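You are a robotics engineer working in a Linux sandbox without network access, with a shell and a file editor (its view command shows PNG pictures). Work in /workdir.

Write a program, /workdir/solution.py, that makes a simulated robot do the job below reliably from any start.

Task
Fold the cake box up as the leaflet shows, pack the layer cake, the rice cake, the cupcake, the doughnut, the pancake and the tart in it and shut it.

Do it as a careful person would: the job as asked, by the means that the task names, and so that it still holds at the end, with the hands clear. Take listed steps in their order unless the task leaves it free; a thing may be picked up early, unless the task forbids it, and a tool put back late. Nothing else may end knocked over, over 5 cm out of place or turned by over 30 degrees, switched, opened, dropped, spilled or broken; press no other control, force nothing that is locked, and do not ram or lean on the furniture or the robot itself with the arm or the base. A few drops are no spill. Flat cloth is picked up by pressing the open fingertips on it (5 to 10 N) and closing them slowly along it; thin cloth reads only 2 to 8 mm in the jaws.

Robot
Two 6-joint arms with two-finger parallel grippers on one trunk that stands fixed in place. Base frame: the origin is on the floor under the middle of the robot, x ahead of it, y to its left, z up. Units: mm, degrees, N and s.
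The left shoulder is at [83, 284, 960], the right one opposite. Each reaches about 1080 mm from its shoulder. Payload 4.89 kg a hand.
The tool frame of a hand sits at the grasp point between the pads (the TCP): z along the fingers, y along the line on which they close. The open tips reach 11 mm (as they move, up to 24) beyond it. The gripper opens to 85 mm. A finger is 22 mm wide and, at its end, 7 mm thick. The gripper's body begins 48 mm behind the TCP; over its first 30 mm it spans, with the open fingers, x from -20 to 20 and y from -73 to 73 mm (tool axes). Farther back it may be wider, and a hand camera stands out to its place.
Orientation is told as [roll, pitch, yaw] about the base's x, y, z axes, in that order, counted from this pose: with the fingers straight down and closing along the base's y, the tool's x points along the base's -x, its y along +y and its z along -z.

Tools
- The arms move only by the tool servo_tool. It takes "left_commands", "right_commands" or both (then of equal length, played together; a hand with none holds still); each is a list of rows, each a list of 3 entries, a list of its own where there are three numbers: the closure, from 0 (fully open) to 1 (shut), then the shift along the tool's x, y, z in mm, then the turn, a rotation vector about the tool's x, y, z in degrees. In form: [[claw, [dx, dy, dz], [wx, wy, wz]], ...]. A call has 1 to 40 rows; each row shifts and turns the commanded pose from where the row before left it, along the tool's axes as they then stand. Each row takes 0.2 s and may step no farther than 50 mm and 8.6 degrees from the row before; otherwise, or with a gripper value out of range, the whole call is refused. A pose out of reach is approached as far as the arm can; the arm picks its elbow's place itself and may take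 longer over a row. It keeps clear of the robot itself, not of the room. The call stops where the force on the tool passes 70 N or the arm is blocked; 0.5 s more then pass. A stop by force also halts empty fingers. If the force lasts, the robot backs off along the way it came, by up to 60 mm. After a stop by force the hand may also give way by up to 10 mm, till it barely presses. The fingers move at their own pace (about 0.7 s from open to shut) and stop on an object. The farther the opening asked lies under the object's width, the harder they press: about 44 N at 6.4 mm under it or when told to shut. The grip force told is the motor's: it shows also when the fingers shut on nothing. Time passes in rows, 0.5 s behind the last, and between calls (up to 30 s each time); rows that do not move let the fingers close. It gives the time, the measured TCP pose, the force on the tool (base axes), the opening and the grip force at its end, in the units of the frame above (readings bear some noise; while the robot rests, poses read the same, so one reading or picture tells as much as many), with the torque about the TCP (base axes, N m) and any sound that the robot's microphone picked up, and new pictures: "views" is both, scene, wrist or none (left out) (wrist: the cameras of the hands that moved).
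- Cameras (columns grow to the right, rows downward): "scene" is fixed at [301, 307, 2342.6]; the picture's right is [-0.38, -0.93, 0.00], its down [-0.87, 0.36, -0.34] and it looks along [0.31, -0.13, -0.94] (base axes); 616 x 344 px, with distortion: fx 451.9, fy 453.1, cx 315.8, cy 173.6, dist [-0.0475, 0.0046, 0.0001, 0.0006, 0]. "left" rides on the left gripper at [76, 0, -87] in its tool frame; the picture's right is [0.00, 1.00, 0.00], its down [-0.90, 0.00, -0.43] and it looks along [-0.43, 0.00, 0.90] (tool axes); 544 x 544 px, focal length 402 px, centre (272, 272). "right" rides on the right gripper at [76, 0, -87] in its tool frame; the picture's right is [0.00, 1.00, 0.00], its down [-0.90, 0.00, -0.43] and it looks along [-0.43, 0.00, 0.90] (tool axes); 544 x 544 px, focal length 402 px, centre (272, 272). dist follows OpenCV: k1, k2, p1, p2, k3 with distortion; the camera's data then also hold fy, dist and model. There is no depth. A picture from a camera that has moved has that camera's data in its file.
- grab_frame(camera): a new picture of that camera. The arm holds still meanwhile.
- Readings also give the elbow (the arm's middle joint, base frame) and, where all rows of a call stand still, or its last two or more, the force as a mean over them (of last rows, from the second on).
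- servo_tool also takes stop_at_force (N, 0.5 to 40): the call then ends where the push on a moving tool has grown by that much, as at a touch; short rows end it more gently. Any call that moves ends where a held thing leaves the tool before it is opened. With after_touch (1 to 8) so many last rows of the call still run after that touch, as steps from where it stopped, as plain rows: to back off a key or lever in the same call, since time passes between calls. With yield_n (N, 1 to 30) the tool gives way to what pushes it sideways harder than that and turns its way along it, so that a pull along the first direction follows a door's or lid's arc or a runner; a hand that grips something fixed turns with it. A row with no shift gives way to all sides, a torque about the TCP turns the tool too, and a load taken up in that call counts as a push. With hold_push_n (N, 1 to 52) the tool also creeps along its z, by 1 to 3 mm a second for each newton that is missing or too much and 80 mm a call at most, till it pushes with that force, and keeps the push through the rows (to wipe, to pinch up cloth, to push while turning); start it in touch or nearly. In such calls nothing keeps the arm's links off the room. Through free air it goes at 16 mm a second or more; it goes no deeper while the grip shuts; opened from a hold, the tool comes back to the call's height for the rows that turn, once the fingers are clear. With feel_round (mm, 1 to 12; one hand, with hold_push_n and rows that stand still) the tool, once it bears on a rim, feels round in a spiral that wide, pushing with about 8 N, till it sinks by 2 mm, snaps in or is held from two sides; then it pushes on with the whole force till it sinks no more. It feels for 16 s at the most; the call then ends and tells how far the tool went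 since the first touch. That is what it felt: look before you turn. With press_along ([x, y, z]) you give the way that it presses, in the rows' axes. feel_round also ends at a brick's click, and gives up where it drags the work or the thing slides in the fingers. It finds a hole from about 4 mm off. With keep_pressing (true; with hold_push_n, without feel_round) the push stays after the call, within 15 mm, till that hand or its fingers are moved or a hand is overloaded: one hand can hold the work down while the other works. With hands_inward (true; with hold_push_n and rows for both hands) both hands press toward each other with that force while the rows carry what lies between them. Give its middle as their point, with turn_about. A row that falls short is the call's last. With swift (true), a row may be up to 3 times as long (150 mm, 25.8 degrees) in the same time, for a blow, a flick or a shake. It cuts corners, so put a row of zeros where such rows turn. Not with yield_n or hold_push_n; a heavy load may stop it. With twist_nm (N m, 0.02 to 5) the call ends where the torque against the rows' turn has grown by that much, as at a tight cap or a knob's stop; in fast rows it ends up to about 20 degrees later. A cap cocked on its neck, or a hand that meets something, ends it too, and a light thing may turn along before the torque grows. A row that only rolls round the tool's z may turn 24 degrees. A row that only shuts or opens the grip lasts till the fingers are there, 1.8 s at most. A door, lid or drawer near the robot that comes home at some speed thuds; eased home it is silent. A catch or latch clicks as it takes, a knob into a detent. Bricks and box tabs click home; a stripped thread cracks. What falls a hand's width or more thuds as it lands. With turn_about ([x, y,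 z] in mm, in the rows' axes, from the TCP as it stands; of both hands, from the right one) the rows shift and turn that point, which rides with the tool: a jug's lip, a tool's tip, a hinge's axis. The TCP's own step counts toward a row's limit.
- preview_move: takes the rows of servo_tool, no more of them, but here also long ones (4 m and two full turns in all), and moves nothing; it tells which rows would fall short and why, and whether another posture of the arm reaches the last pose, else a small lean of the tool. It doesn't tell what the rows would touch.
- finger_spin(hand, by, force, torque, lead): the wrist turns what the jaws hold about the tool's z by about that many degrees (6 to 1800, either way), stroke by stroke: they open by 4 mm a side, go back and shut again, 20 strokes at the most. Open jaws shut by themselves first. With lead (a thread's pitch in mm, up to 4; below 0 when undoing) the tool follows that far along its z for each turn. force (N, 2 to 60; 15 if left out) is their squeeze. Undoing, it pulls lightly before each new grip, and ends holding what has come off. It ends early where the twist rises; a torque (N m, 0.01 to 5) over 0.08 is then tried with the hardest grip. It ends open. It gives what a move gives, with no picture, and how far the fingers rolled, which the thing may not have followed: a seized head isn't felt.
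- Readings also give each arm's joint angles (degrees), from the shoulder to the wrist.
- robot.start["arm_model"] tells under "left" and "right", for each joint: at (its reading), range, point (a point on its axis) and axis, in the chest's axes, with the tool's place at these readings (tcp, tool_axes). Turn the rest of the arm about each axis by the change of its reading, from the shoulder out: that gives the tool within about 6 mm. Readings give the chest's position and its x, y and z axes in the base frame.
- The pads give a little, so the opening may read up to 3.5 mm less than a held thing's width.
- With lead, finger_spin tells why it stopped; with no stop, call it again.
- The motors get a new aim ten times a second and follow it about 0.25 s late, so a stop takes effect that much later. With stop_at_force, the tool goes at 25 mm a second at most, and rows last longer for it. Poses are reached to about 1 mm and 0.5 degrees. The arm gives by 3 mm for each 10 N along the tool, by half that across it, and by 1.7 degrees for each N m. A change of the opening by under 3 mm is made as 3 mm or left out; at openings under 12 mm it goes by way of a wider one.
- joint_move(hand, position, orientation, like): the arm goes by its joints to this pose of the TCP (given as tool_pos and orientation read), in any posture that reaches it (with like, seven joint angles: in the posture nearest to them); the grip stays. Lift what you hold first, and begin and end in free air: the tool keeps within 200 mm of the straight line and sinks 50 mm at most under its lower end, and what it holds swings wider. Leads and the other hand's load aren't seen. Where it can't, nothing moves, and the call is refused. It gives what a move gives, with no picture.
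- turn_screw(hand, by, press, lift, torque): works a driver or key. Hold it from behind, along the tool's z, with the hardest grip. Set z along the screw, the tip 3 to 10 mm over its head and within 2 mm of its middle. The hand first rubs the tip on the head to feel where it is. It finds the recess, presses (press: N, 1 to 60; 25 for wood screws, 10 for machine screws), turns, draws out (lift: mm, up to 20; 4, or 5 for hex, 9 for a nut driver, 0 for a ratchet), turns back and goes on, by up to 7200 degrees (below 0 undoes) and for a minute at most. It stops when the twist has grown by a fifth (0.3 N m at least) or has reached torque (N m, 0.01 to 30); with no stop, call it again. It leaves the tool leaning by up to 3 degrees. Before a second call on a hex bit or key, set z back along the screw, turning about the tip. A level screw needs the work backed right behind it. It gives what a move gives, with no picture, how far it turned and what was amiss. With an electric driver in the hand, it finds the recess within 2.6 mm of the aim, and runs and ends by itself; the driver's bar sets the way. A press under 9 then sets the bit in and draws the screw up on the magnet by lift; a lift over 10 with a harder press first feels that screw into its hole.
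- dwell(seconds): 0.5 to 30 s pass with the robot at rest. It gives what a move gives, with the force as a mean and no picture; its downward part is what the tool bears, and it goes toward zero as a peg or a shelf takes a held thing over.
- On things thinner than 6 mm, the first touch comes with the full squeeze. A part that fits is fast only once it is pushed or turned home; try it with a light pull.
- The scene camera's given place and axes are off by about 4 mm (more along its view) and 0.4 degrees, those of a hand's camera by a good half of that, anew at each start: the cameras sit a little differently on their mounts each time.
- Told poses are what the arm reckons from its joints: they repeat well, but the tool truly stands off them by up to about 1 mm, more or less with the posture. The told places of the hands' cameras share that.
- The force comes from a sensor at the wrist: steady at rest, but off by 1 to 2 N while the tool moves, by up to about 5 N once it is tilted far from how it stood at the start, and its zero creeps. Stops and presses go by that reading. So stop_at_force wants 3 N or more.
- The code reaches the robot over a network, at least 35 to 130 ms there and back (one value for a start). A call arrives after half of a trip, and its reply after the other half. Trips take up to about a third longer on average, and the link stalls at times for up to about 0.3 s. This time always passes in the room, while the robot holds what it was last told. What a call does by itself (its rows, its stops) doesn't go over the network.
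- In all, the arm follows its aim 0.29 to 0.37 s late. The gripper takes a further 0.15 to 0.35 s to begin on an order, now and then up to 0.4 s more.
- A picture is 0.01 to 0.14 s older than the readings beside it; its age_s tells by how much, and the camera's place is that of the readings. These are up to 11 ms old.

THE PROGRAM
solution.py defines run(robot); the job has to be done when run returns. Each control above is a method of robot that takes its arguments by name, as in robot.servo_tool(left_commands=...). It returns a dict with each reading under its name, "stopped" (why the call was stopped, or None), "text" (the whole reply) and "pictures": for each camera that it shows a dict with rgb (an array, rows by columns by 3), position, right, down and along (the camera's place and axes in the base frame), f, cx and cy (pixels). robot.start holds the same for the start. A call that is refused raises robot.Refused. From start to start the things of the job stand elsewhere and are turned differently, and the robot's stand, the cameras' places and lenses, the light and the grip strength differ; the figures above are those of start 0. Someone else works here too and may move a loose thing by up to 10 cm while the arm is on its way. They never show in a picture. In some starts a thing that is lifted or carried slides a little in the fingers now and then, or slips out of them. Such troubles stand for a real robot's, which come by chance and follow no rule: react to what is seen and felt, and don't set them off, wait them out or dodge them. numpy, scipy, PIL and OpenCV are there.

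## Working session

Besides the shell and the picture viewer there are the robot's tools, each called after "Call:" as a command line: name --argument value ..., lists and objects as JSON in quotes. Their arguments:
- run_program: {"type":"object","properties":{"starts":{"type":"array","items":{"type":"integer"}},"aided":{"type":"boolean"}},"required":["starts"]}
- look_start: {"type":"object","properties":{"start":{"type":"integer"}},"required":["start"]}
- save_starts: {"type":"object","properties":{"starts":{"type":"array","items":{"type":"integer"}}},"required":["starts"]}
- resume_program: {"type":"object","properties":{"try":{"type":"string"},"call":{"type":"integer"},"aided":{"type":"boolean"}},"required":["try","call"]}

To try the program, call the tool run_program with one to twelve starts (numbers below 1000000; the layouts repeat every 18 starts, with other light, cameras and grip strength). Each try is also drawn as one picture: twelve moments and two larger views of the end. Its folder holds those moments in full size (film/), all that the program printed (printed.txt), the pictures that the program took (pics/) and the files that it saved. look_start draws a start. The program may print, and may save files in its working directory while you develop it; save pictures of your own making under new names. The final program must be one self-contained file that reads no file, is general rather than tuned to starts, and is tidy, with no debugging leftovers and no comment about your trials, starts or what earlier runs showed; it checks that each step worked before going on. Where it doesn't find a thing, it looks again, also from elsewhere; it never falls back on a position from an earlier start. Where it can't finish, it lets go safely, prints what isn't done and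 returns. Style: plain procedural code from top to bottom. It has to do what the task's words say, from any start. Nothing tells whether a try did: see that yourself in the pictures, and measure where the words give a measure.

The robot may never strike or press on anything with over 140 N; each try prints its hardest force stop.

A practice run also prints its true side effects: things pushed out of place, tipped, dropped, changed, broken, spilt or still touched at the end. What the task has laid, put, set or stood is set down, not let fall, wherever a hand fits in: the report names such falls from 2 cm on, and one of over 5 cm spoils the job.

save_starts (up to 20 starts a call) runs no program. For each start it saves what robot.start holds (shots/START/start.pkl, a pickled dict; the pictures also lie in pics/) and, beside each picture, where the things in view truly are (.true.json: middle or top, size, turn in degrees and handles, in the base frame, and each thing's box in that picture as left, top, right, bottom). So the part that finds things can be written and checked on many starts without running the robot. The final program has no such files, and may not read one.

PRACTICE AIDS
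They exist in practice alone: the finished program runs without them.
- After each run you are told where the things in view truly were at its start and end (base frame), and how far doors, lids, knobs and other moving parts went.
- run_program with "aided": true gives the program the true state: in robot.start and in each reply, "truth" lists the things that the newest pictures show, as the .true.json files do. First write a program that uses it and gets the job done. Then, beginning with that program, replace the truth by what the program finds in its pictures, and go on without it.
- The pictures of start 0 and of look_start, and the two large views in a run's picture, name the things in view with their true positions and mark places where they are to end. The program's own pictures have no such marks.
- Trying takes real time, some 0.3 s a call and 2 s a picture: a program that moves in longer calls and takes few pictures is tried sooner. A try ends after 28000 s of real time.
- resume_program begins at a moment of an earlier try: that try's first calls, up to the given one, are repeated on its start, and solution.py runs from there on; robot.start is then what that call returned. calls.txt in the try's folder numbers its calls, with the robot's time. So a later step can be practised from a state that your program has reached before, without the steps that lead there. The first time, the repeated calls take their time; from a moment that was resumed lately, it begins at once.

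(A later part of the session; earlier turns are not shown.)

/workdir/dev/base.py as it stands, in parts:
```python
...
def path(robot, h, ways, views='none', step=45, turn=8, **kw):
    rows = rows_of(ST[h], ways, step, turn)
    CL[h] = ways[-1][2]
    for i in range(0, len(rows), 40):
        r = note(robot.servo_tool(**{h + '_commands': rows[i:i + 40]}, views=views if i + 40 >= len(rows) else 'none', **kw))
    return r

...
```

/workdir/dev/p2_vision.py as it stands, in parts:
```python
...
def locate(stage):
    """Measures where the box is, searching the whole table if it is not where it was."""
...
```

```bash
cd /workdir && sed -n 420,800p solution.py
```

```text
    beside = placed(points + 18 * normals, state['box'])
    beside = beside[None, beside[:, 0] > np.median(beside[:, 0])]
    for name in mount:
        samples = [colours_at(view, beside) for view in views if view['arm'] == name]
        table_colour[name] = np.median(np.vstack([colours[clear] for colours, clear in samples]), 0)


def likeness(view, points, kind):
    """1 where the colour is nearest to that kind's, 0 where it is not or out of sight."""
    colours, clear = colours_at(view, points)
    logs = np.log((colours + 4) / (table_colour[view['arm']] + 4))
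    tone, off = np.stack([logs[..., 0] - logs[..., 1], logs[..., 2] - logs[..., 1], 0.4 * logs[..., 1]], -1), {}
    for name, ends in COLOURS.items():
        dull, shiny = np.array(ends) * [1, 1, 0.4]
        share = np.clip((tone - dull) @ (shiny - dull) / np.sum((shiny - dull) ** 2), 0, 1)
        off[name] = np.linalg.norm(tone - dull - share[..., None] * (shiny - dull), axis=-1)
    own = off.pop(kind)
    return clear * np.clip((np.minimum(np.min(list(off.values()), 0), 0.3) - own) / 0.05, 0, 1).astype(np.float32)


def contours(view, points, pitch):
    """1 where a sharp step in colour runs close by.  A cake has such an outline, and glare has none."""
    logs = cv2.GaussianBlur(np.log(colours_at(view, points)[0] + 8), (0, 0), 0.8 / pitch)
    span = cv2.morphologyEx(logs, cv2.MORPH_GRADIENT, np.ones((5, 5) if pitch < 2 else (3, 3))).max(-1)
    return np.clip(span / 0.15 - 1, 0, 1)


def spot_cake(views, name, xs, ys, foot=10, least=0.5):
    """The x, y and yaw at which a patch of the cake's colour and shape lies within the grid, or None."""
    length, width, height, hole = PATCHES[name]
    ground, pitch = grid(xs, ys, TABLE + foot + height), xs[1] - xs[0]
    u, v = grid(*[np.arange(-40, 40.1, pitch)] * 2, 0).transpose(2, 0, 1)[:2]
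    match = lambda picture, template: cv2.filter2D(picture, -1, template.astype(np.float32), borderType=cv2.BORDER_CONSTANT)
    best = (least, None)
    for view in views:
        like, sharp = likeness(view, ground, name), contours(view, ground, pitch)
        for place in state['packed']:
            like[np.linalg.norm(ground[..., :2] - placed(place, state['box'])[:2], axis=-1) < 22] = 0
        for yaw in range(0, 180 if length > width else 1, 3 if pitch < 2 else 10):
            along, across = u * cos(yaw) + v * sin(yaw), v * cos(yaw) - u * sin(yaw)
            outside = (np.maximum(np.abs(along) - length / 2, np.abs(across) - width / 2) if length > width
                       else np.hypot(u, v) - width / 2)
            inner = np.clip(0.5 - outside / pitch, 0, 1) * (np.hypot(u, v) >= hole / 2)
            ring, rim = np.clip(0.5 + outside / pitch, 0, 1) * (outside < 10), np.abs(outside) < 1.5
            score = match(like, inner / inner.sum() - ring / ring.sum()) - 0.4 * (1 - match(sharp, rim / rim.sum()))
            i, j = np.unravel_index(score.argmax(), score.shape)
            if score[i, j] > best[0]:
                best = (score[i, j], np.array([xs[i], ys[j], yaw]))
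    return best[1]


# ---------------------------------------------------------------- finding the blank and bringing it to the table's edge

def survey(y, x=640, pitch=6):
    """Pictures of the table from high up, with the hands that far to either side."""
    move({hand: [(np.array([x, END[hand] * y, 1140.0]), turn(Y, -pitch) @ DOWN, OPEN)] * 2 for hand in 'FL'})
    return [look(hand) for hand in 'FL']


def find_blank():
    for y, x in ((160, 640), (260, 700), (160, 560)):
        views = survey(y, x)
        box, share = fit_box(views, edges_of('flat'), spot_box(views, 'flat', range(-180, 180, 3)), (12, 6), True)
        if share > 0.6:
            state['side'] = 1 if cos(box[2]) > 0 else -1
            state['box'] = np.array([box[0], state['side'] * box[1], (state['side'] * box[2] + 90) % 180 - 90])
            take_stock(state['robot'].dwell(seconds=0.5))
            return
    raise Stuck('the flat box was not found')


def calibrate():
    """Finds how the hand cameras sit on their mounts, from pictures of the blank with the hands turned."""
    for attempt in range(3):
        for name in mount:
            mount[name] = np.zeros(6)
        views = []
        for spin, height in ((-80, 330), (80, 330), (0, 390)):
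            views += look_over_box('flat', height, spin)
        state['box'], share = fit_box(views, edges_of('flat'), state['box'], calibrate=True)
        if share > 0.75:
            return learn_table_colour(views)
        locate('flat')
    raise Stuck('the pictures of the flat box do not agree')


def feel_table_edge():
    y = placed([(x, y, 0) for x, y in whole(OUTLINE)], state['box'])[:, 1].min() - 35
    spot = lambda x, z: at(np.array([x, y, z]), DOWN, 0, box=(0, 0, 0))
    for x in (555, 480):
        go('F', spot(x, 110), spot(x, 15))
        if not touch('F', spot(x, -12), step=5) and touch('F', spot(state['box'][0], -12), step=5):
            state['edge'] = pose['F'][0][0] + 11
            return go('F', here('F', -25 * X), here('F', 130 * Z - 25 * X))
        go('F', here('F', 110 * Z))
    raise Stuck("the table's edge was not found")


def map_boards():
    """A function that tells how far points on the table are from the leaf boards."""
    xs, ys = np.arange(450, 1150, 4.0), np.arange(-750, 750, 4.0)
    leaf = sum(likeness(view, grid(xs, ys, TABLE + 10), 'leaf') > 0 for view in survey(380, 660))
    leaf = cv2.morphologyEx((leaf > 0).astype(np.uint8), cv2.MORPH_OPEN, np.ones((3, 3)))
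    leaf[xs < state['edge']] = 0
    distance = 4 * distance_transform_edt(leaf == 0) - 6
    return lambda points: map_coordinates(distance, [(points[:, 0] - xs[0]) / 4, (points[:, 1] - ys[0]) / 4],
                                          order=1, mode='nearest')


def plan_slide(room):
    """The blank's way to a place where its near side overhangs the table, clear of the boards."""
    start, rim = state['box'], edges_of('flat')[0][::3]
    working = np.vstack([rim, [(0, 360, 0)]])
    goals = [np.array([state['edge'] + 42, y, 0]) for y in range(-220, 140, 5)]
    goal = max(goals, key=lambda box: min(room(placed(working, box)).min(), 35) - 0.1 * abs(box[1] + 50))
    count = int(max(np.linalg.norm(goal[:2] - start[:2]) / 10, abs(goal[2] - start[2]) / 2, 2))
    share = np.linspace(0, 1, count + 1)[:, None]
    bends = [np.array([0, y, yaw]) for y in range(-40, 41, 10) for yaw in (-8, -4, 0, 4, 8)]
    way = lambda bend: start + (goal - start) * share + bend * sin(180 * share)
    clearance = lambda bend: sum(min(room(placed(rim, box)).min(), 12) for box in way(bend))
    return way(max(bends, key=lambda bend: clearance(bend) - 0.05 * np.abs(bend).sum()))


def slide_blank(room):
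    """Pushes the blank along with a fingertip in a notch of its outline at either end."""
    for attempt in range(5):
        locate('flat')
        way = plan_slide(room)
        if (np.abs(way[-1] - way[0]) < [7, 20, 2.5]).all():
            return
        notch, off, axes = {}, {}, {}
        for hand, corner in (('F', np.array([95.0, -152, 0])), ('L', np.array([84.0, 294, 0]))):
            flank = np.array([-1 if (placed(corner, way[-1]) - placed(corner, way[0]))[0] > 8 else 1, 1, 1])
            notch[hand], off[hand] = corner * flank, np.array([14, 4 * END[hand], 0]) * flank
            axes[hand] = leaning(hand, 12 * (hand == 'F'), 0, 25 * flank[0] if flank[0] > 0 else -12)
        spot = lambda hand, z, clear=1, box=None: at(notch[hand] + clear * off[hand] + z * Z - lowest(axes[hand]),
                                                     axes[hand], 0, box)
        move({hand: [spot(hand, 110), spot(hand, 10)] for hand in 'FL'})
        level = {}
        for hand in 'FL':
            felt = touch(hand, spot(hand, -6))
            level[hand] = (tip_of(hand) + lowest(axes[hand]))[2] - 1 if felt else 0.3
        move({hand: [spot(hand, level[hand])] + [spot(hand, level[hand], 0, box) for box in [way[0], *way, way[-1]]]
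              for hand in 'FL'}, step=15)
        state['box'] = way[-1]
        move({hand: [spot(hand, 3), spot(hand, 110)] for hand in 'FL'})
    raise Stuck("the flat box would not come to the table's edge")


# ---------------------------------------------------------------- holding and creasing

def other(hand):
    return 'L' if hand == 'F' else 'F'


def let_go(hand):
    state['pinned'] = None
    go(hand, here(hand, -110 * aim[hand][1][:, 2]), step=10)


def hold(hand, y, stage, then=None):
    """Locates the box and pins it to the table at a point of its middle line, where it is then to show those edges."""
    axes, edges = leaning(hand, 30, 90), edges_of(then or stage)
    for attempt in range(3):
        view = locate(stage)[other(hand)]
        seen = 1 if then else fit_box([view], edges, state['box'], (3,))[1]
        go(hand, at(np.array([0, y, 5]) - 130 * axes[:, 2], axes, 30), at(np.array([0, y, 5]) - 60 * axes[:, 2], axes, 30))
        if bear_down(hand, at(np.array([0, y, 0]), axes, 30)):
            box, share = fit_box([look(other(hand))], edges, state['box'], (5, 3))
            stayed = share > 0.3 and np.abs(box - state['box']).max() < (7 if share > 0.7 else 4)
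            if stayed or seen < 0.6:
                state['pinned'] = (hand, (box if stayed and share > 0.7 else state['box'])[:2] - pose[hand][0][:2])
                return
        let_go(hand)
    raise Stuck('the box could not be held down')


def bore(load, hand):
    """How much of an earlier force reading has gone, now that the hand is clear."""
    wait(0.8)
    return np.linalg.norm(load - force_on(hand))


def pry_up(hand, hinge, out, length, axes):
    """Lifts a flat panel by the grip of a finger's flank on its edge.  Gives where the hinge and the table were felt."""
    face, miss = 11, 0
    for attempt in range(4):
        outside = hinge + out * (length + face + 7 + miss)
        go(hand, at(outside + 70 * Z, axes, 0), at(outside + 10 * Z, axes, 0))
        touch(hand, at(outside - 8 * Z, axes, 0))
        low, free = tip_of(hand)[2], force_on(hand)
        if not touch(hand, at(outside - 16 * out + low * Z, axes, 0), step=1.5):
            go(hand, at(outside + 70 * Z, axes, 0))
            continue
        miss = (tip_of(hand) - hinge) @ out - face - length
        arc = lambda a, press=9 + attempt: at(hinge + out * (miss + length * cos(a) + 1.5 * sin(a) + face - press)
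                                              + Z * (low - 2 + length * sin(a)), axes, 0)
        go(hand, *[arc(0, press) for press in (0, 2, 4, 6, 8)],
           *[arc(a) for a in (0, 0, 0, 2, 4, 7, 10, 14, 20, 26, 32, 36, 36, 36)])
        push = (force_on(hand) - free) @ out
        go(hand, arc(36, 0), at(hinge + out * (length + face + 7 + miss) + 22 * Z, axes, 0))
        if push > 4:
            return hinge + out * miss, low
    raise Stuck('a panel would not come up from the table')


def crease(hand, hinge, out, length, angle, axes, seconds):
    """Folds a flat panel past the angle at which it is to stay, since the card springs back."""
    hinge, out = np.array([*hinge, 0.0]), np.array([*out, 0.0])
    face, heel = 11, -lowest(axes)[2]
    felt, low = pry_up(hand, hinge, out, length, axes)

    def arc(a):
        flank = felt + out * (1.5 * sin(a) + face - np.interp(a, [25, 60], [5.5, 2.5]))
        if a <= 90:
            return at(flank + out * length * cos(a) + Z * (max(low, heel) + length * (sin(a) - sin(11))), axes, 0)
        return at(flank + out * (length - 10) * cos(a) + Z * (heel + 0.5 + (length - 10) * sin(a) - 1.5 * cos(a)), axes, 0)

    go(hand, at(felt + out * (length + face + 5) + Z * max(low, heel), axes, 0),
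       *[arc(a) for a in (11, 11, 11, *range(14, angle, 6), angle)])
    wait(seconds)
    load = force_on(hand)
    go(hand, *[arc(a) for a in np.linspace(angle, angle / 2, 6)], at(felt + out * (0.4 * length + face) + 70 * Z, axes, 0))
    if bore(load, hand) < 1.2:
        raise Stuck('a panel slipped from the finger')


def fold_ear(hand, flank, first, seconds):
    """Sweeps the ear at the hand's own end of a side wall into the box, lifting it over the slots in the base."""
    end = END[hand]

    def spot(a, z=None, off=0):
        along, normal = np.array([-flank * sin(a), end * cos(a), 0]), np.array([flank * cos(a), end * sin(a), 0])
        flesh = max(np.abs(normal) @ [11, 7, 0], np.abs(normal) @ [8, 13, 0])
        radius, height = np.interp(a, [45, 110], [44, 35]), np.interp(a, [45, 110], [8, 22])
        point = np.array([flank * 96.5, end * 78.2, z or height]) + radius * along + (1.5 + flesh + off) * normal
        return at(point, leaning(hand, np.interp(a, [0, 60], [12, 0])), 0)

    for attempt in range(3):
        off = 10 if first else 42
        go(hand, spot(first, 85, off), spot(first, 14, off), *[spot(a) for a in range(first, 71, 10)])
        if move({hand: [spot(a) for a in (*range(80, 162, 10), 162)]}, stop_at_force=6):
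            wait(seconds)
            load = force_on(hand)
            go(hand, *[spot(a, 22) for a in np.linspace(162, 65, 6)], spot(65, 85))
            if bore(load, hand) > 0.3:
                return
        else:
            wall = lambda x, z: at(np.array([flank * x, end * 45, z]), DOWN, 0)
            go(hand, spot(60, 22), spot(60, 85), wall(75, 85), wall(75, 36),
               wall(92, 36), wall(92, 36), wall(75, 36), wall(75, 85), step=20)
        first = 20
    raise Stuck('an ear would not fold')


def fold_sides_and_ears():
    hold('L', 25, 'flat')
    for flank in (-1, 1):
        lean = next((a for a in (0, 8, 15) if in_reach('F', at(np.array([flank * 165, -15, 0]), leaning('F', a), 0))), 20)
        crease('F', (flank * 96.5, -15), (flank, 0), 48.2, 152, leaning('F', lean), 10)
    for flank in (1, -1):
        fold_ear('F', flank, 0, 1.5)
    let_go('L')
    hold('F', -20, 'walled')
    for flank in (1, -1):
        fold_ear('L', flank, 0, 1.5)
    let_go('F')


# ---------------------------------------------------------------- the double front wall

def finger(hand, point, lean, across, opening=0):
    """The waypoint that has a point of the fingertips, that far along the jaws' line, at the given point."""
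    axes = leaning(hand, lean)
    return at(point - axes[:, 1] * across, axes, opening)


def reach_under(hand, outside, end):
    """Slips the fingertips under an end of the card, at an x outside the table's edge.  Gives the x that was free."""
    for x in (outside, outside - 7):
        spot = lambda beyond, z: finger(hand, np.array([x, end + END[hand] * beyond, z]), 45, -END[hand] * 7)
        go(hand, spot(32, 130), spot(32, 22))
        if not touch(hand, spot(32, -26), step=5, push=5):
            go(hand, spot(-12, -26), spot(-13, -5), step=6)
            return x * X
    raise Stuck('there is no room to reach under the card')


def front_point(wall, roll, distance):
    """A point on the inner wall's outer face, with the front wall raised and the rest rolled over by these angles."""
    way = lambda a: np.array([0, -cos(a), sin(a)])
    return (np.array([0, -81.5, 1.5]) + 48 * way(wall) + 7 * way(wall + min(roll / 2, 60))
            + distance * way(wall + roll) + 1.5 * way(wall + roll - 90))


def square_sides():
    for flank in (1, -1):
        spot = lambda x, z: at(np.array([flank * x, -45, z]), DOWN, 0)
        go('F', spot(135, 85), spot(135, 36))
        go('F', *[spot(106, 36)] * 3, step=8)
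        go('F', spot(125, 36), spot(125, 85))


def raise_front():
    """Stands the front wall up from its overhanging corner and creases the roll."""
    for attempt in range(3):
        corner = reach_under('F', min(state['edge'] - placed((0, -183, 0), state['box'])[0] - 28, -60), -183)
        go('F', *[finger('F', front_point(a, 10, 33) + corner * np.interp(a, [15, 50], [1, 0]),
                         np.interp(a, [30, 90], [45, 30]), 7) for a in range(2, 91, 4)])
        go('F', *[finger('F', front_point(91, a, 32), np.interp(a, [10, 90], [30, 0]), np.interp(a, [85, 100], [7, -7]))
                  for a in range(15, 126, 10)], step=4)
        wait(3)
        load = force_on('F')
        go('F', *[finger('F', front_point(wall, roll, 38), 0, 7)
                  for wall, roll in ((90, 100), (90, 80), (80, 65), (65, 55), (45, 45))], step=8)
        if bore(load, 'F') > 1.5:
            return
    raise Stuck('the front wall would not come up')


def pinch_front():
    """Straddles the front wall and rolls the inner wall down against it.  True if the two lie together."""
    line = -35 * X

    def pinch(roll):
        # The finger goes low on the inner wall and then rises, which draws the tabs over the base.
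        point, lean = front_point(90, roll, np.interp(roll, [125, 155, 180], [32, 43, 36])) + line, (180 - roll) / 2
        opening = (point[1] + 83.5) / cos(lean)
        return finger('F', point, lean, opening / 2, opening - np.interp(roll, [155, 180], [0, 4]))

    go('F', *[finger('F', front_point(42, 42, 38) + line, 45, 28, 56)] * 3)
    go('F', *[finger('F', front_point(wall, roll, 34) + line, 45, 28, 56)
              for wall, roll in ((50, 50), (65, 60), (80, 70), (90, 80), (90, 90))], step=6)
    go('F', *[pinch(roll) for roll in (*range(97, 150, 7), *range(150, 181, 3))], step=3)
    wait(0.8)
    height = tip_of('F')[2]
    for lift in (3, 6, 9, 12):
        if gap['F'] > 13:
            go('F', *[at(line + [0, gap['F'] / 2 - 84, height + lift], DOWN, 6.5)] * 4)
    return gap['F'] <= 13


def press_tabs_home():
    """While one hand guides the double wall low down, the other presses its top till the tabs click into their slots."""
    axes = leaning('L', 25)
    top = lambda z, back=0: at(np.array([75, -75, z]) - back * axes[:, 2], axes, 0)
    guide = lambda opening: at(np.array([-35, -78, 8]), DOWN, opening)
    go('F', *[here('F', opening=14)] * 3, guide(14), *[guide(9.5)] * 5, step=5)
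    state['pinned'] = None
    go('L', here('L', (0, 0, 25)), here('L', (0, 20, 60)), at(np.array([55, -10, 65]), leaning('L', 35, 90), 30),
       top(65, 60), top(64))
    for opening in (9.5, 6.5, 10.5, 6.5):
        go('F', *[guide(opening)] * 6)
        go('L', *[top(32)] * 4, step=3)
        go('L', top(50), step=6)
        if 'click' in state['heard']:
            break
    go('F', *[guide(16)] * 4)
    go('L', top(38), top(38), top(64), step=6)
    go('L', top(65, 110))


def lock_front():
    for attempt in range(5):
        hold('L', 25, 'lid' if attempt else 'walled')
        square_sides()
        if attempt == 0:
            raise_front()
        state['heard'] = ''
        if pinch_front():
            press_tabs_home()
        else:
            let_go('L')
        go('F', *[here('F', opening=40)] * 4, here('F', 100 * Z, 40))
        if 'click' in state['heard']:
            return
    raise Stuck('the front wall did not lock')


# ---------------------------------------------------------------- the lid
```

```bash
cd /workdir && sed -n 800,1137p solution.py
```

```text
def behind_lid(angle, distance):
    """A point on the outer face of the back wall and the lid, raised in one line by the angle."""
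    return np.array([0, 81.5 + distance * cos(angle) + 1.5 * sin(angle), 1.5 + distance * sin(angle) - 1.5 * cos(angle)])


def raise_lid():
    """Stands the back wall and the lid up from under the overhanging wing.  They spring half way back."""
    hold('F', -20, 'locked')
    for flank in (1, -1):
        fold_ear('L', flank, 70, 5)
    for attempt in range(3):
        wing = reach_under('L', -112, 273.5)
        back = lambda angle, distance=179: finger('L', behind_lid(angle, distance) + wing, 45, -7)
        go('L', *[back(a) for a in range(0, 100, 3)], step=10)
        wait(5)
        go('L', *[back(a) for a in range(96, 23, -4)], back(24, 260))
        go('L', here('L', 130 * Z), *[viewpoint('L', 380, 390)] * 2)
        flap = placed(grid(np.arange(-20, 60.0), np.arange(305, 318.0), 3), state['box'])
        if likeness(look('L'), flap, 'card').mean() < 0.3:
            return let_go('F')
    raise Stuck('the lid would not come up')


def crease_wings_and_flap():
    """The box is rocked onto its lid for this, and back onto its base afterwards.  The flap gets
    only half a crease: it has to spring against the front wall to keep the lid shut."""
    hold('F', 180, 'tray', 'lid')
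    for flank in (-1, 1):
        crease('L', (flank * 92.2, 228), (flank, 0), 40, 163, DOWN, 5)
    crease('L', (0, 282.6), (0, 1), 40.4, 90, leaning('L', 0, 90), 0.5)
    go('L', here('L', 100 * Y), viewpoint('L', 330, 390))
    let_go('F')
    over_base = lambda z: at(np.array([0, 20, z]), leaning('F', 0, 90), 0)
    go('F', here('F', 70 * Z), over_base(170), over_base(70))
    touch('F', over_base(6), step=4)
    go('F', over_base(170))


def push_onto_table():
    """Two fingertips on the near wall push the tray in from the table's edge."""
    for attempt in range(3):
        locate('tray')
        way = state['edge'] + 106 - state['box'][0]
        if way < 8:
            return
        spot = lambda x, z, box=None: at(np.array([x, 8, z]), DOWN, OPEN, box)
        goal = np.array([state['box'][0] + way, state['box'][1], 0])
        go('F', spot(-125, 100), spot(-125, 22))
        go('F', spot(-109, 22), spot(-109, 22, goal), step=8)
        state['box'] = goal
        go('F', spot(-125, 22), spot(-125, 100))
    raise Stuck('the tray would not come onto the table')


# ---------------------------------------------------------------- packing

def find_cake(name, views):
    """Where the cake is.  Views from other places are added to those given, till one shows it plainly."""
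    for station in ((380, 660), (520, 720), (240, 720), (450, 560), (140, 620), None):
        spot = spot_cake(views, name, np.arange(state['edge'], 1120, 2), np.arange(-750, 750, 2.0),
                         least=0.65 if station else 0.5)
        if spot is not None:
            return spot
        if station:
            views += survey(*station)
    raise Stuck('the %s was not found' % name)


def plan_rows(spots):
    """Each cake's hand and its x in that hand's row.  The widest goes in the middle.  A cake that can
    only be reached with a slanting hand goes to the far side, where the hand clears the near wall."""
    halfway, plan = np.median([spot[1] for spot in spots.values()]), {}
    for hand in 'FL':
        row = sorted(spots, key=lambda name: END[hand] * (spots[name][1] - halfway) < 0)[:3]
        middle = max(row, key=lambda name: CAKES[name][1])
        row.remove(middle)
        above = lambda name: at(HOVER * Z, leaning(hand, 0, 0, 10), 0, spots[name] * [1, 1, 0])
        near, far = sorted(row, key=lambda name: not in_reach(hand, above(name)))
        plan[near], plan[far] = (hand, CAKES[near][0] / 2 - 75), (hand, 75 - CAKES[far][0] / 2)
        plan[middle] = (hand, (CAKES[near][0] - CAKES[far][0]) / 2)
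    return plan


def in_tray(spot):
    return (np.abs(in_box([spot[0], spot[1], 0])[:2]) < [96, 81]).all()


def finger_room(frame, across):
    """How far the open fingers stay from the box's walls and lid, and from the cakes in it."""
    corners = [(u, side * (across / 2 + v), 0) for u in (-11, 11) for v in (8, 21) for side in (-1, 1)]
    x, y, _ = np.array([in_box(corner) for corner in placed(corners, frame)]).T
    walls = (np.minimum(95 - np.abs(x), 73 - np.abs(y)) if in_tray(frame)
             else np.maximum(np.abs(x) - 98, np.abs(y - 83) - 167))
    return np.min([walls] + [np.hypot(x - place[0], y - place[1]) - 20 for place in state['packed']])


def plan_grasp(hand, name, spot, x):
    """The most upright grasp with room and in reach.
    Gives its frame on the table, its axes, the width in the jaws and the place in the box."""
    length, width = CAKES[name][:2]
    if length == width:
        outward = np.degrees(np.arctan2(spot[1] - END[hand] * 420, spot[0] - 60))
        ways = [(yaw, width) for yaw in (outward, *(state['box'][2] + np.array([0, 85, -85, 45, -45])))]
    else:
        ways = [(spot[2], width), (spot[2] + 90, length)]
    grasps = []
    for ahead in (0, 10, 20, 30, 40):
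        for yaw, across in ways:
            frame, axes = np.array([spot[0], spot[1], (yaw + 90) % 180 - 90]), leaning(hand, 0, 0, ahead)
            place = np.array([x, across / 2 - 48 if hand == 'F' else (60 if abs(x) < 20 else 52) - across / 2, 0])
            if in_reach(hand, at(CARRY * Z, axes, 0, frame)) and in_reach(hand, at(place + CARRY * Z, axes, 0)):
                grasps.append((frame, axes, across, place))
    if not grasps:
        raise Stuck('the %s is out of reach' % name)
    return max(grasps, key=lambda grasp: min(finger_room(grasp[0], grasp[2]), 10 if grasp[2] < 48 else -1))


def hover(hand, frame, axes, opening):
    """The waypoint for a look at what lies under the frame's origin."""
    return first_in_reach(hand, [at(HOVER * Z, turn(turn(Z, -frame[2]) @ Y, -ahead) @ axes, opening, frame)
                                 for ahead in (0, 5, 10, 15)])


def close_in(hand, name, spot, x):
    """Brings the open fingers right over the cake, and follows it if it has been moved.  Gives where it is, or None."""
    seen_near = lambda spot: spot_cake([look(hand)], name, spot[0] + np.arange(-130, 131), spot[1] + np.arange(-130, 131),
                                       foot=3 if in_tray(spot) else 10, least=0.4)
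    apart = lambda one, another: np.inf if another is None else np.linalg.norm(one[:2] - another[:2])
    for attempt in range(4):
        frame, axes, across, _ = plan_grasp(hand, name, spot, x)
        go(hand, hover(hand, frame, axes, across + 16))
        aimed, spot = spot, seen_near(spot)
        if spot is None:
            return None
        if apart(aimed, spot) < 25:
            frame, axes, across, _ = plan_grasp(hand, name, spot, x)
            go(hand, *[at(z * Z, axes, across + 16, frame) for z in (120, 62, 62)], step=25)
            if (attempt and apart(aimed, spot) < 4) or apart(spot, seen_near(spot)) < 7:
                return spot
            go(hand, here(hand, 50 * Z))


def pick(hand, name, spot, x):
    """Lifts the cake in a grip too light to dent it.
    Gives the fingertips' places for it in the box and where it was, or None."""
    frame, axes, across, place = plan_grasp(hand, name, spot, x)
    above = lambda z, opening=across + 16: at(z * Z, axes, opening, frame)
    touch(hand, above(-3), push=3)
    low = tip_of(hand)[2]
    foot = 3 if in_tray(spot) else low + lowest(axes)[2]
    height = max(foot + CAKES[name][3], low + 2)
    if foot > 15 or height > foot + CAKES[name][2] - 8:
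        return None
    for squash in SQUASH + 0.8 * np.arange(4):
        go(hand, *[above(height, across + 3)] * 5)
        go(hand, *[above(height, across - squash)] * 8)
        wait(1.5)
        if holding(hand, 0.55):
            break
    go(hand, above(CARRY, asked[hand]), step=12)
    if holding(hand):
        return (place + (3 + height - foot) * Z, axes, state['box']), (height * Z, axes, frame)


def way_to_row(hand, x):
    """A low way into the box: straight over the front wall, or round the lid's far side and over the side wall."""
    corners = [(x, -130)] if hand == 'F' else [(128, 330), (128, 230), (128, 70)]
    return [first_in_reach(hand, [at(np.array([*corner, CARRY + 2 * ahead]), leaning(hand, 0, 0, ahead), asked[hand])
                                  for ahead in (0, 10, 20, 30)])
            for corner in corners if END[hand] * (tip_of(hand)[1] - corner[1]) > 0]


def set_down(hand, way, tip, axes, frame):
    """Carries the cake along the way and lowers it onto a place.  False if it slipped out or met something."""
    over = lambda z: at(np.array([*tip[:2], z]), axes, asked[hand], frame)
    if move({hand: way + [over(CARRY)]}) and holding(hand) and not touch(hand, over(tip[2] + 14), step=5, push=4):
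        held = holding(hand)
        touch(hand, over(tip[2] - 0.5), step=1.5, push=3)
        return held
    return False


def carry(hand, name, spot, x):
    """Takes the cake to its place, or back if that is blocked.  True if it was set down in the box."""
    places, stands = pick(hand, name, spot, x), False
    if places:
        state['carrying'], way = hand, way_to_row(hand, x)
        stands = set_down(hand, way, *places[0])
        if not stands and holding(hand):
            back = [here(hand, (CARRY - tip_of(hand)[2]) * Z)] + way[::-1]
            if not set_down(hand, back, *places[1]) and holding(hand):
                raise Stuck('there is no room to set the %s down' % name)
        state['carrying'] = None
        go(hand, *[here(hand, opening=asked[hand] + 8)] * 6)
    go(hand, here(hand, 45 * Z), step=12)
    return stands


def pack_cake(name, spot, hand, x):
    """A cake that slipped from the fingers is taken up again, wherever it came to lie."""
    for attempt in range(8):
        move({other(hand): [viewpoint(other(hand), -330 * END[hand], 390)]})
        seen = close_in(hand, name, spot, x)
        stands = seen is not None and carry(hand, name, seen, x)
        place = plan_grasp(hand, name, spot if seen is None else seen, x)[3]
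        move({hand: [here(hand, (HOVER - tip_of(hand)[2]) * Z, 60)] * 2})
        views = [look(hand), *locate('tray').values()]
        goal = placed(place, state['box'])
        spot = spot_cake(views, name, goal[0] + np.arange(-50, 51), goal[1] + np.arange(-50, 51), foot=3)
        spot = find_cake(name, views) if spot is None else spot
        if stands and np.abs(spot[:2] - goal[:2]).max() < 9 + 3 * attempt:
            break
    if not in_tray(spot):
        raise Stuck('the %s would not go into the box' % name)
    state['packed'].append(in_box([spot[0], spot[1], TABLE]))


def pack_cakes():
    views = []
    spots = {name: find_cake(name, views) for name in CAKES}
    plan = plan_rows(spots)
    locate('tray')
    for name, spot in spots.items():
        pack_cake(name, spot, *plan[name])


# ---------------------------------------------------------------- shutting

def on_lid(angle, distance, flap=0, down=0):
    """A point on the outer face of the lid, tipped forward on the upright back wall, or that far down its flap."""
    way = lambda a: np.array([0, cos(a), sin(a)])
    return (np.array([0, 81.5, 1.5]) + 48.2 * way(91) + distance * way(91 + angle)
            + down * way(91 + angle + flap) + 1.5 * way(1 + angle + flap))


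def over_back_edge(angle, distance=48, z=32, spare=0):
    """The waypoint that has one finger on the lid and the other behind the back wall."""
    top, rear = on_lid(angle, distance), np.array([0, 83.0, z])
    lean = np.degrees(np.arctan2(top[2] - rear[2], rear[1] - top[1]))
    return at((top + rear) / 2 + spare * np.array([0, 0.75, 0.75]), leaning('L', lean), np.linalg.norm(rear - top) + spare)


def tip_lid_over():
    """One hand braces the front wall while the other brings the lid over, till its flap hangs before that wall."""
    brace = lambda y, z: at(np.array([0, y, z]), leaning('F', 45), 0)
    back = lambda angle, distance: finger('L', behind_lid(angle, distance), 45, -7)
    go('F', brace(-140, 110), brace(-120, 20), brace(-90, 20))
    go('L', back(45, 350), back(15, 290), back(18, 176))
    go('L', *[back(a, np.interp(a, [50, 85], [176, 110])) for a in range(25, 91, 5)])
    go('L', *[finger('L', on_lid(a, 55), np.interp(a, [10, 70], [45, 20]), -7) for a in range(5, 61, 5)], step=5)
    go('L', over_back_edge(58, 50, 34, 4), over_back_edge(58, 50, 34), step=2)
    go('L', over_back_edge(62, 48, 34), over_back_edge(68), step=3)
    go('F', brace(-140, 20))


def tuck_flap():
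    """Bends the flap in behind the front wall while the lid comes down, and presses the lid home."""
    def push(angle, flap, down, higher):
        point = on_lid(angle, 153, flap, down)
        return at(np.array([0, point[1] - 11, max(point[2] + higher, 58)]), leaning('F', 0, 90), 0)

    go('F', at(np.array([0, -150, 75]), leaning('F', 0, 90), 0))
    go('F', *[push(68, flap, 38, np.interp(flap, [75, 100], [-8, 2])) for flap in (48, 75, 90, 100, 106, 106)], step=3)
    for angle in (72, 76, 80):
        move({'L': [over_back_edge(angle + 2, 48, 30)], 'F': [push(angle, 100, 28, 0)]}, step=3)
    move({'L': [over_back_edge(angle, 48, 30) for angle in (86, 90, 93, 93)], 'F': [here('F', -1.5 * Y)]}, step=3)
    go('F', here('F', -15 * Y), step=5)
    press = lambda y, z: at(np.array([0, y, z]), leaning('F', 15, 90), 0)
    go('F', press(-100, 100), press(-58, 90))
    touch('F', press(-58, 49), push=15)
    let_go('L')
    wait(2)
    go('F', here('F', 11 * Z), step=3)
    let_go('F')


def lid_is_shut():
    """Measures the lid's height from the shift of its print between two pictures."""
    move({'L': [viewpoint('L', 330, 390)]})
    views = []
    for y in (-100, 40):
        move({'F': [viewpoint('F', y, 340)] * 2})
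        views.append(look('F'))

    def match(z):
        points = placed(grid(np.arange(-70, 70.0), np.arange(-65, 0.0), z), state['box'])
        return np.corrcoef([colours_at(view, points)[0][..., 1].ravel() for view in views])[0, 1]

    height = max(range(10, 130), key=match)
    return 42 <= height <= 54 and match(height) > 0.7


def shut_lid():
    for attempt in range(3):
        locate('tray')
        tip_lid_over()
        tuck_flap()
        wait(5)
        if lid_is_shut():
            return move({'F': [viewpoint('F', -330, 390)]})
    raise Stuck('the lid would not stay shut')


# ---------------------------------------------------------------- the job

def withdraw():
    """Sets down what is carried, opens the fingers and backs both hands off."""
    state['pinned'] = None
    for hand in 'FL':
        if state['carrying'] == hand:
            touch(hand, here(hand, (TABLE + 25 - aim[hand][0][2]) * Z), step=4)
            state['carrying'] = None
        opening = min(gap[hand] + 12 * (gap[hand] > 3), OPEN)
        move({hand: [here(hand, opening=opening)] * 5 + [here(hand, -100 * aim[hand][1][:, 2], opening)]}, step=15)


def bring_blank_to_edge():
    find_blank()
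    calibrate()
    feel_table_edge()
    slide_blank(map_boards())


def run(robot):
    state['robot'] = robot
    take_stock(robot.start)
    steps = [('bringing the flat box to hand', bring_blank_to_edge), ('folding the sides and ears', fold_sides_and_ears),
             ('locking the front wall', lock_front), ('raising the lid', raise_lid),
             ('folding the wings and flap', crease_wings_and_flap), ('pushing the box onto the table', push_onto_table),
             ('packing the cakes', pack_cakes), ('shutting the box', shut_lid)]
    for number, (_, step) in enumerate(steps):
        try:
            step()
        except (Stuck, robot.Refused) as trouble:
            print('Stopped: %s. Not done: %s.' % (trouble, ', '.join(name for name, _ in steps[number:])))
            return withdraw()
    print('The box is folded, packed and shut.')
```

```bash
cd /workdir; ls dev
```

```text
base.py
data.py
debug.py
exp_grip.py
exp_grip2.py
exp_grip3.py
exp_grip4.py
exp_grip5.py
geom.py
handrect.py
lay.py
lg.sh
lib.py
mk.sh
p1_head.py
p2_vision.py
p3_fold.py
p4_pack.py
p5_run.py
rect.py
res.py
run1.py
steps.py
t_blank.py
t_cake.py
t_cake2.py
t_col.py
t_edge.py
t_eval.py
t_eval2.py
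t_out.py
t_reach.py
t_set.py
t_show.py
t_tray.py
views.py
```

```bash
cd /workdir && cat > dev/montage.py <<'EOF'
import sys, glob, os
from PIL import Image, ImageDraw
run, starts = sys.argv[1], sys.argv[2:]
tiles = []
for s in starts:
    d = f'runs/{run}_start{s}'
    pics = sorted((p for p in glob.glob(d + '/pics/*.png') if 'scene' not in p), key=lambda p: int(os.path.basename(p).split('_')[0]))
    # last two = shut lid; the two before = locate('tray') before shutting
    row = []
    for p in (pics[-4], pics[-1]):
        im = Image.open(p).convert('RGB').crop((110, 40, 434, 330)).resize((324, 290))
        ImageDraw.Draw(im).text((3, 3), s + ' ' + os.path.basename(p), fill=(255, 0, 0))
        row.append(im)
    tiles.append(row)
n = len(tiles)
cols = 2
W = Image.new('RGB', (324 * 2 * cols, 290 * ((n + cols - 1) // cols)))
for i, row in enumerate(tiles):
    for j, im in enumerate(row):
        W.paste(im, (324 * (2 * (i % cols) + j), 290 * (i // cols)))
W.save('view_montage.png')
EOF
python3 dev/montage.py 065 102 103 104 105 107 109 110 111
```

```text
(no output)
```

View /workdir/view_montage.png

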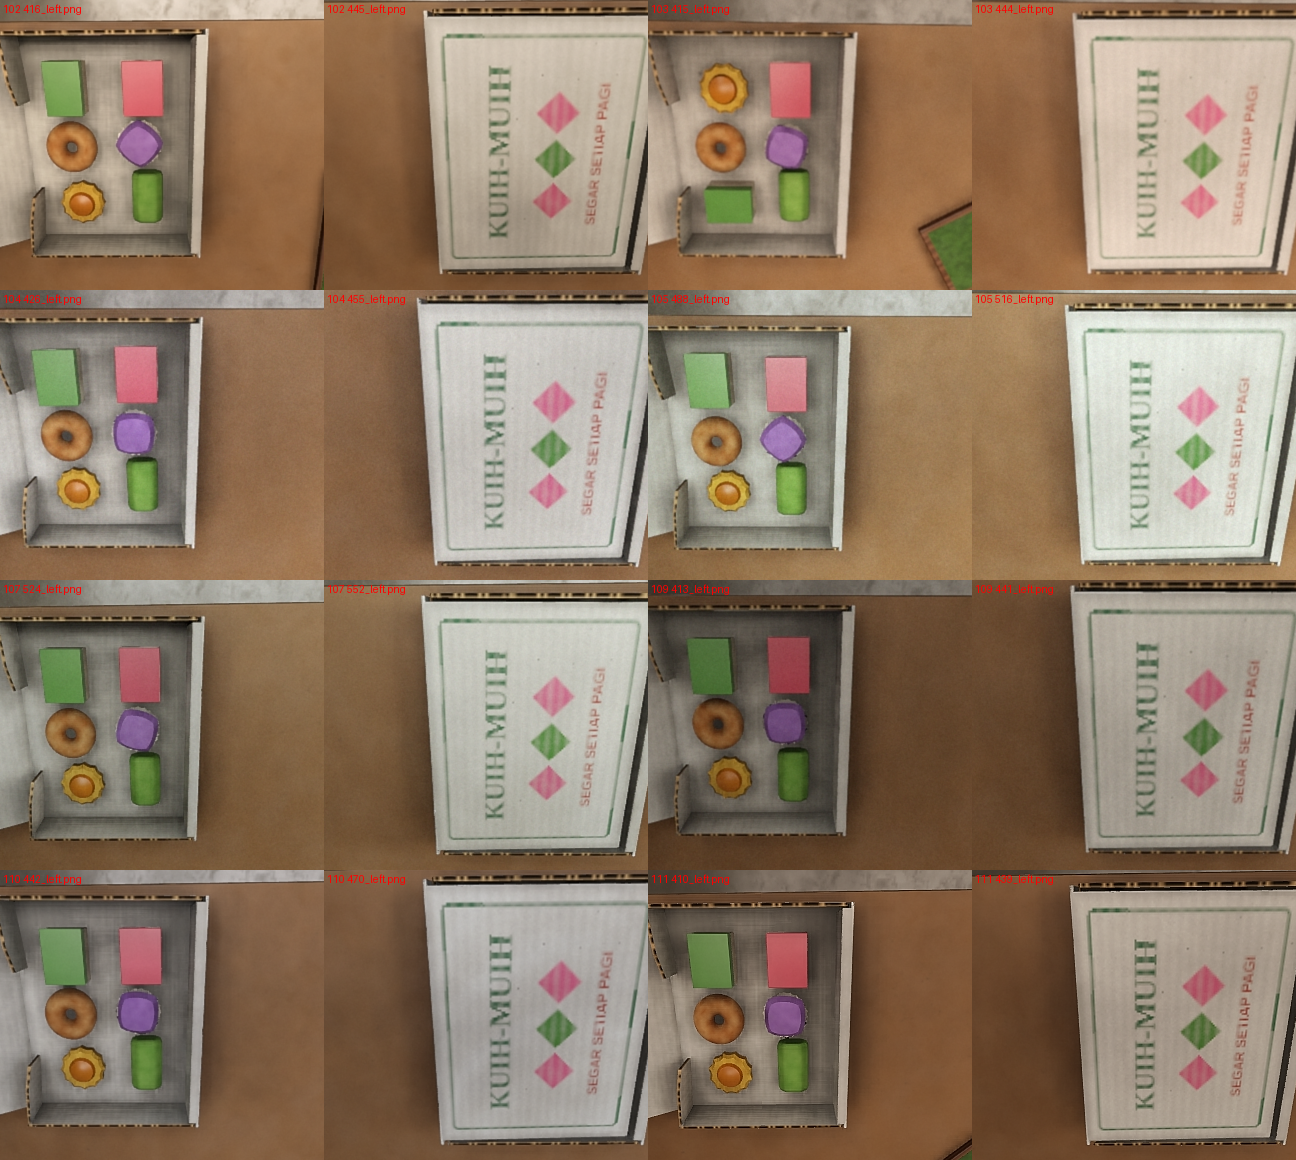

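```bash
cd /workdir && cmp solution.py good065/solution.py && echo same
```

```text
same
```

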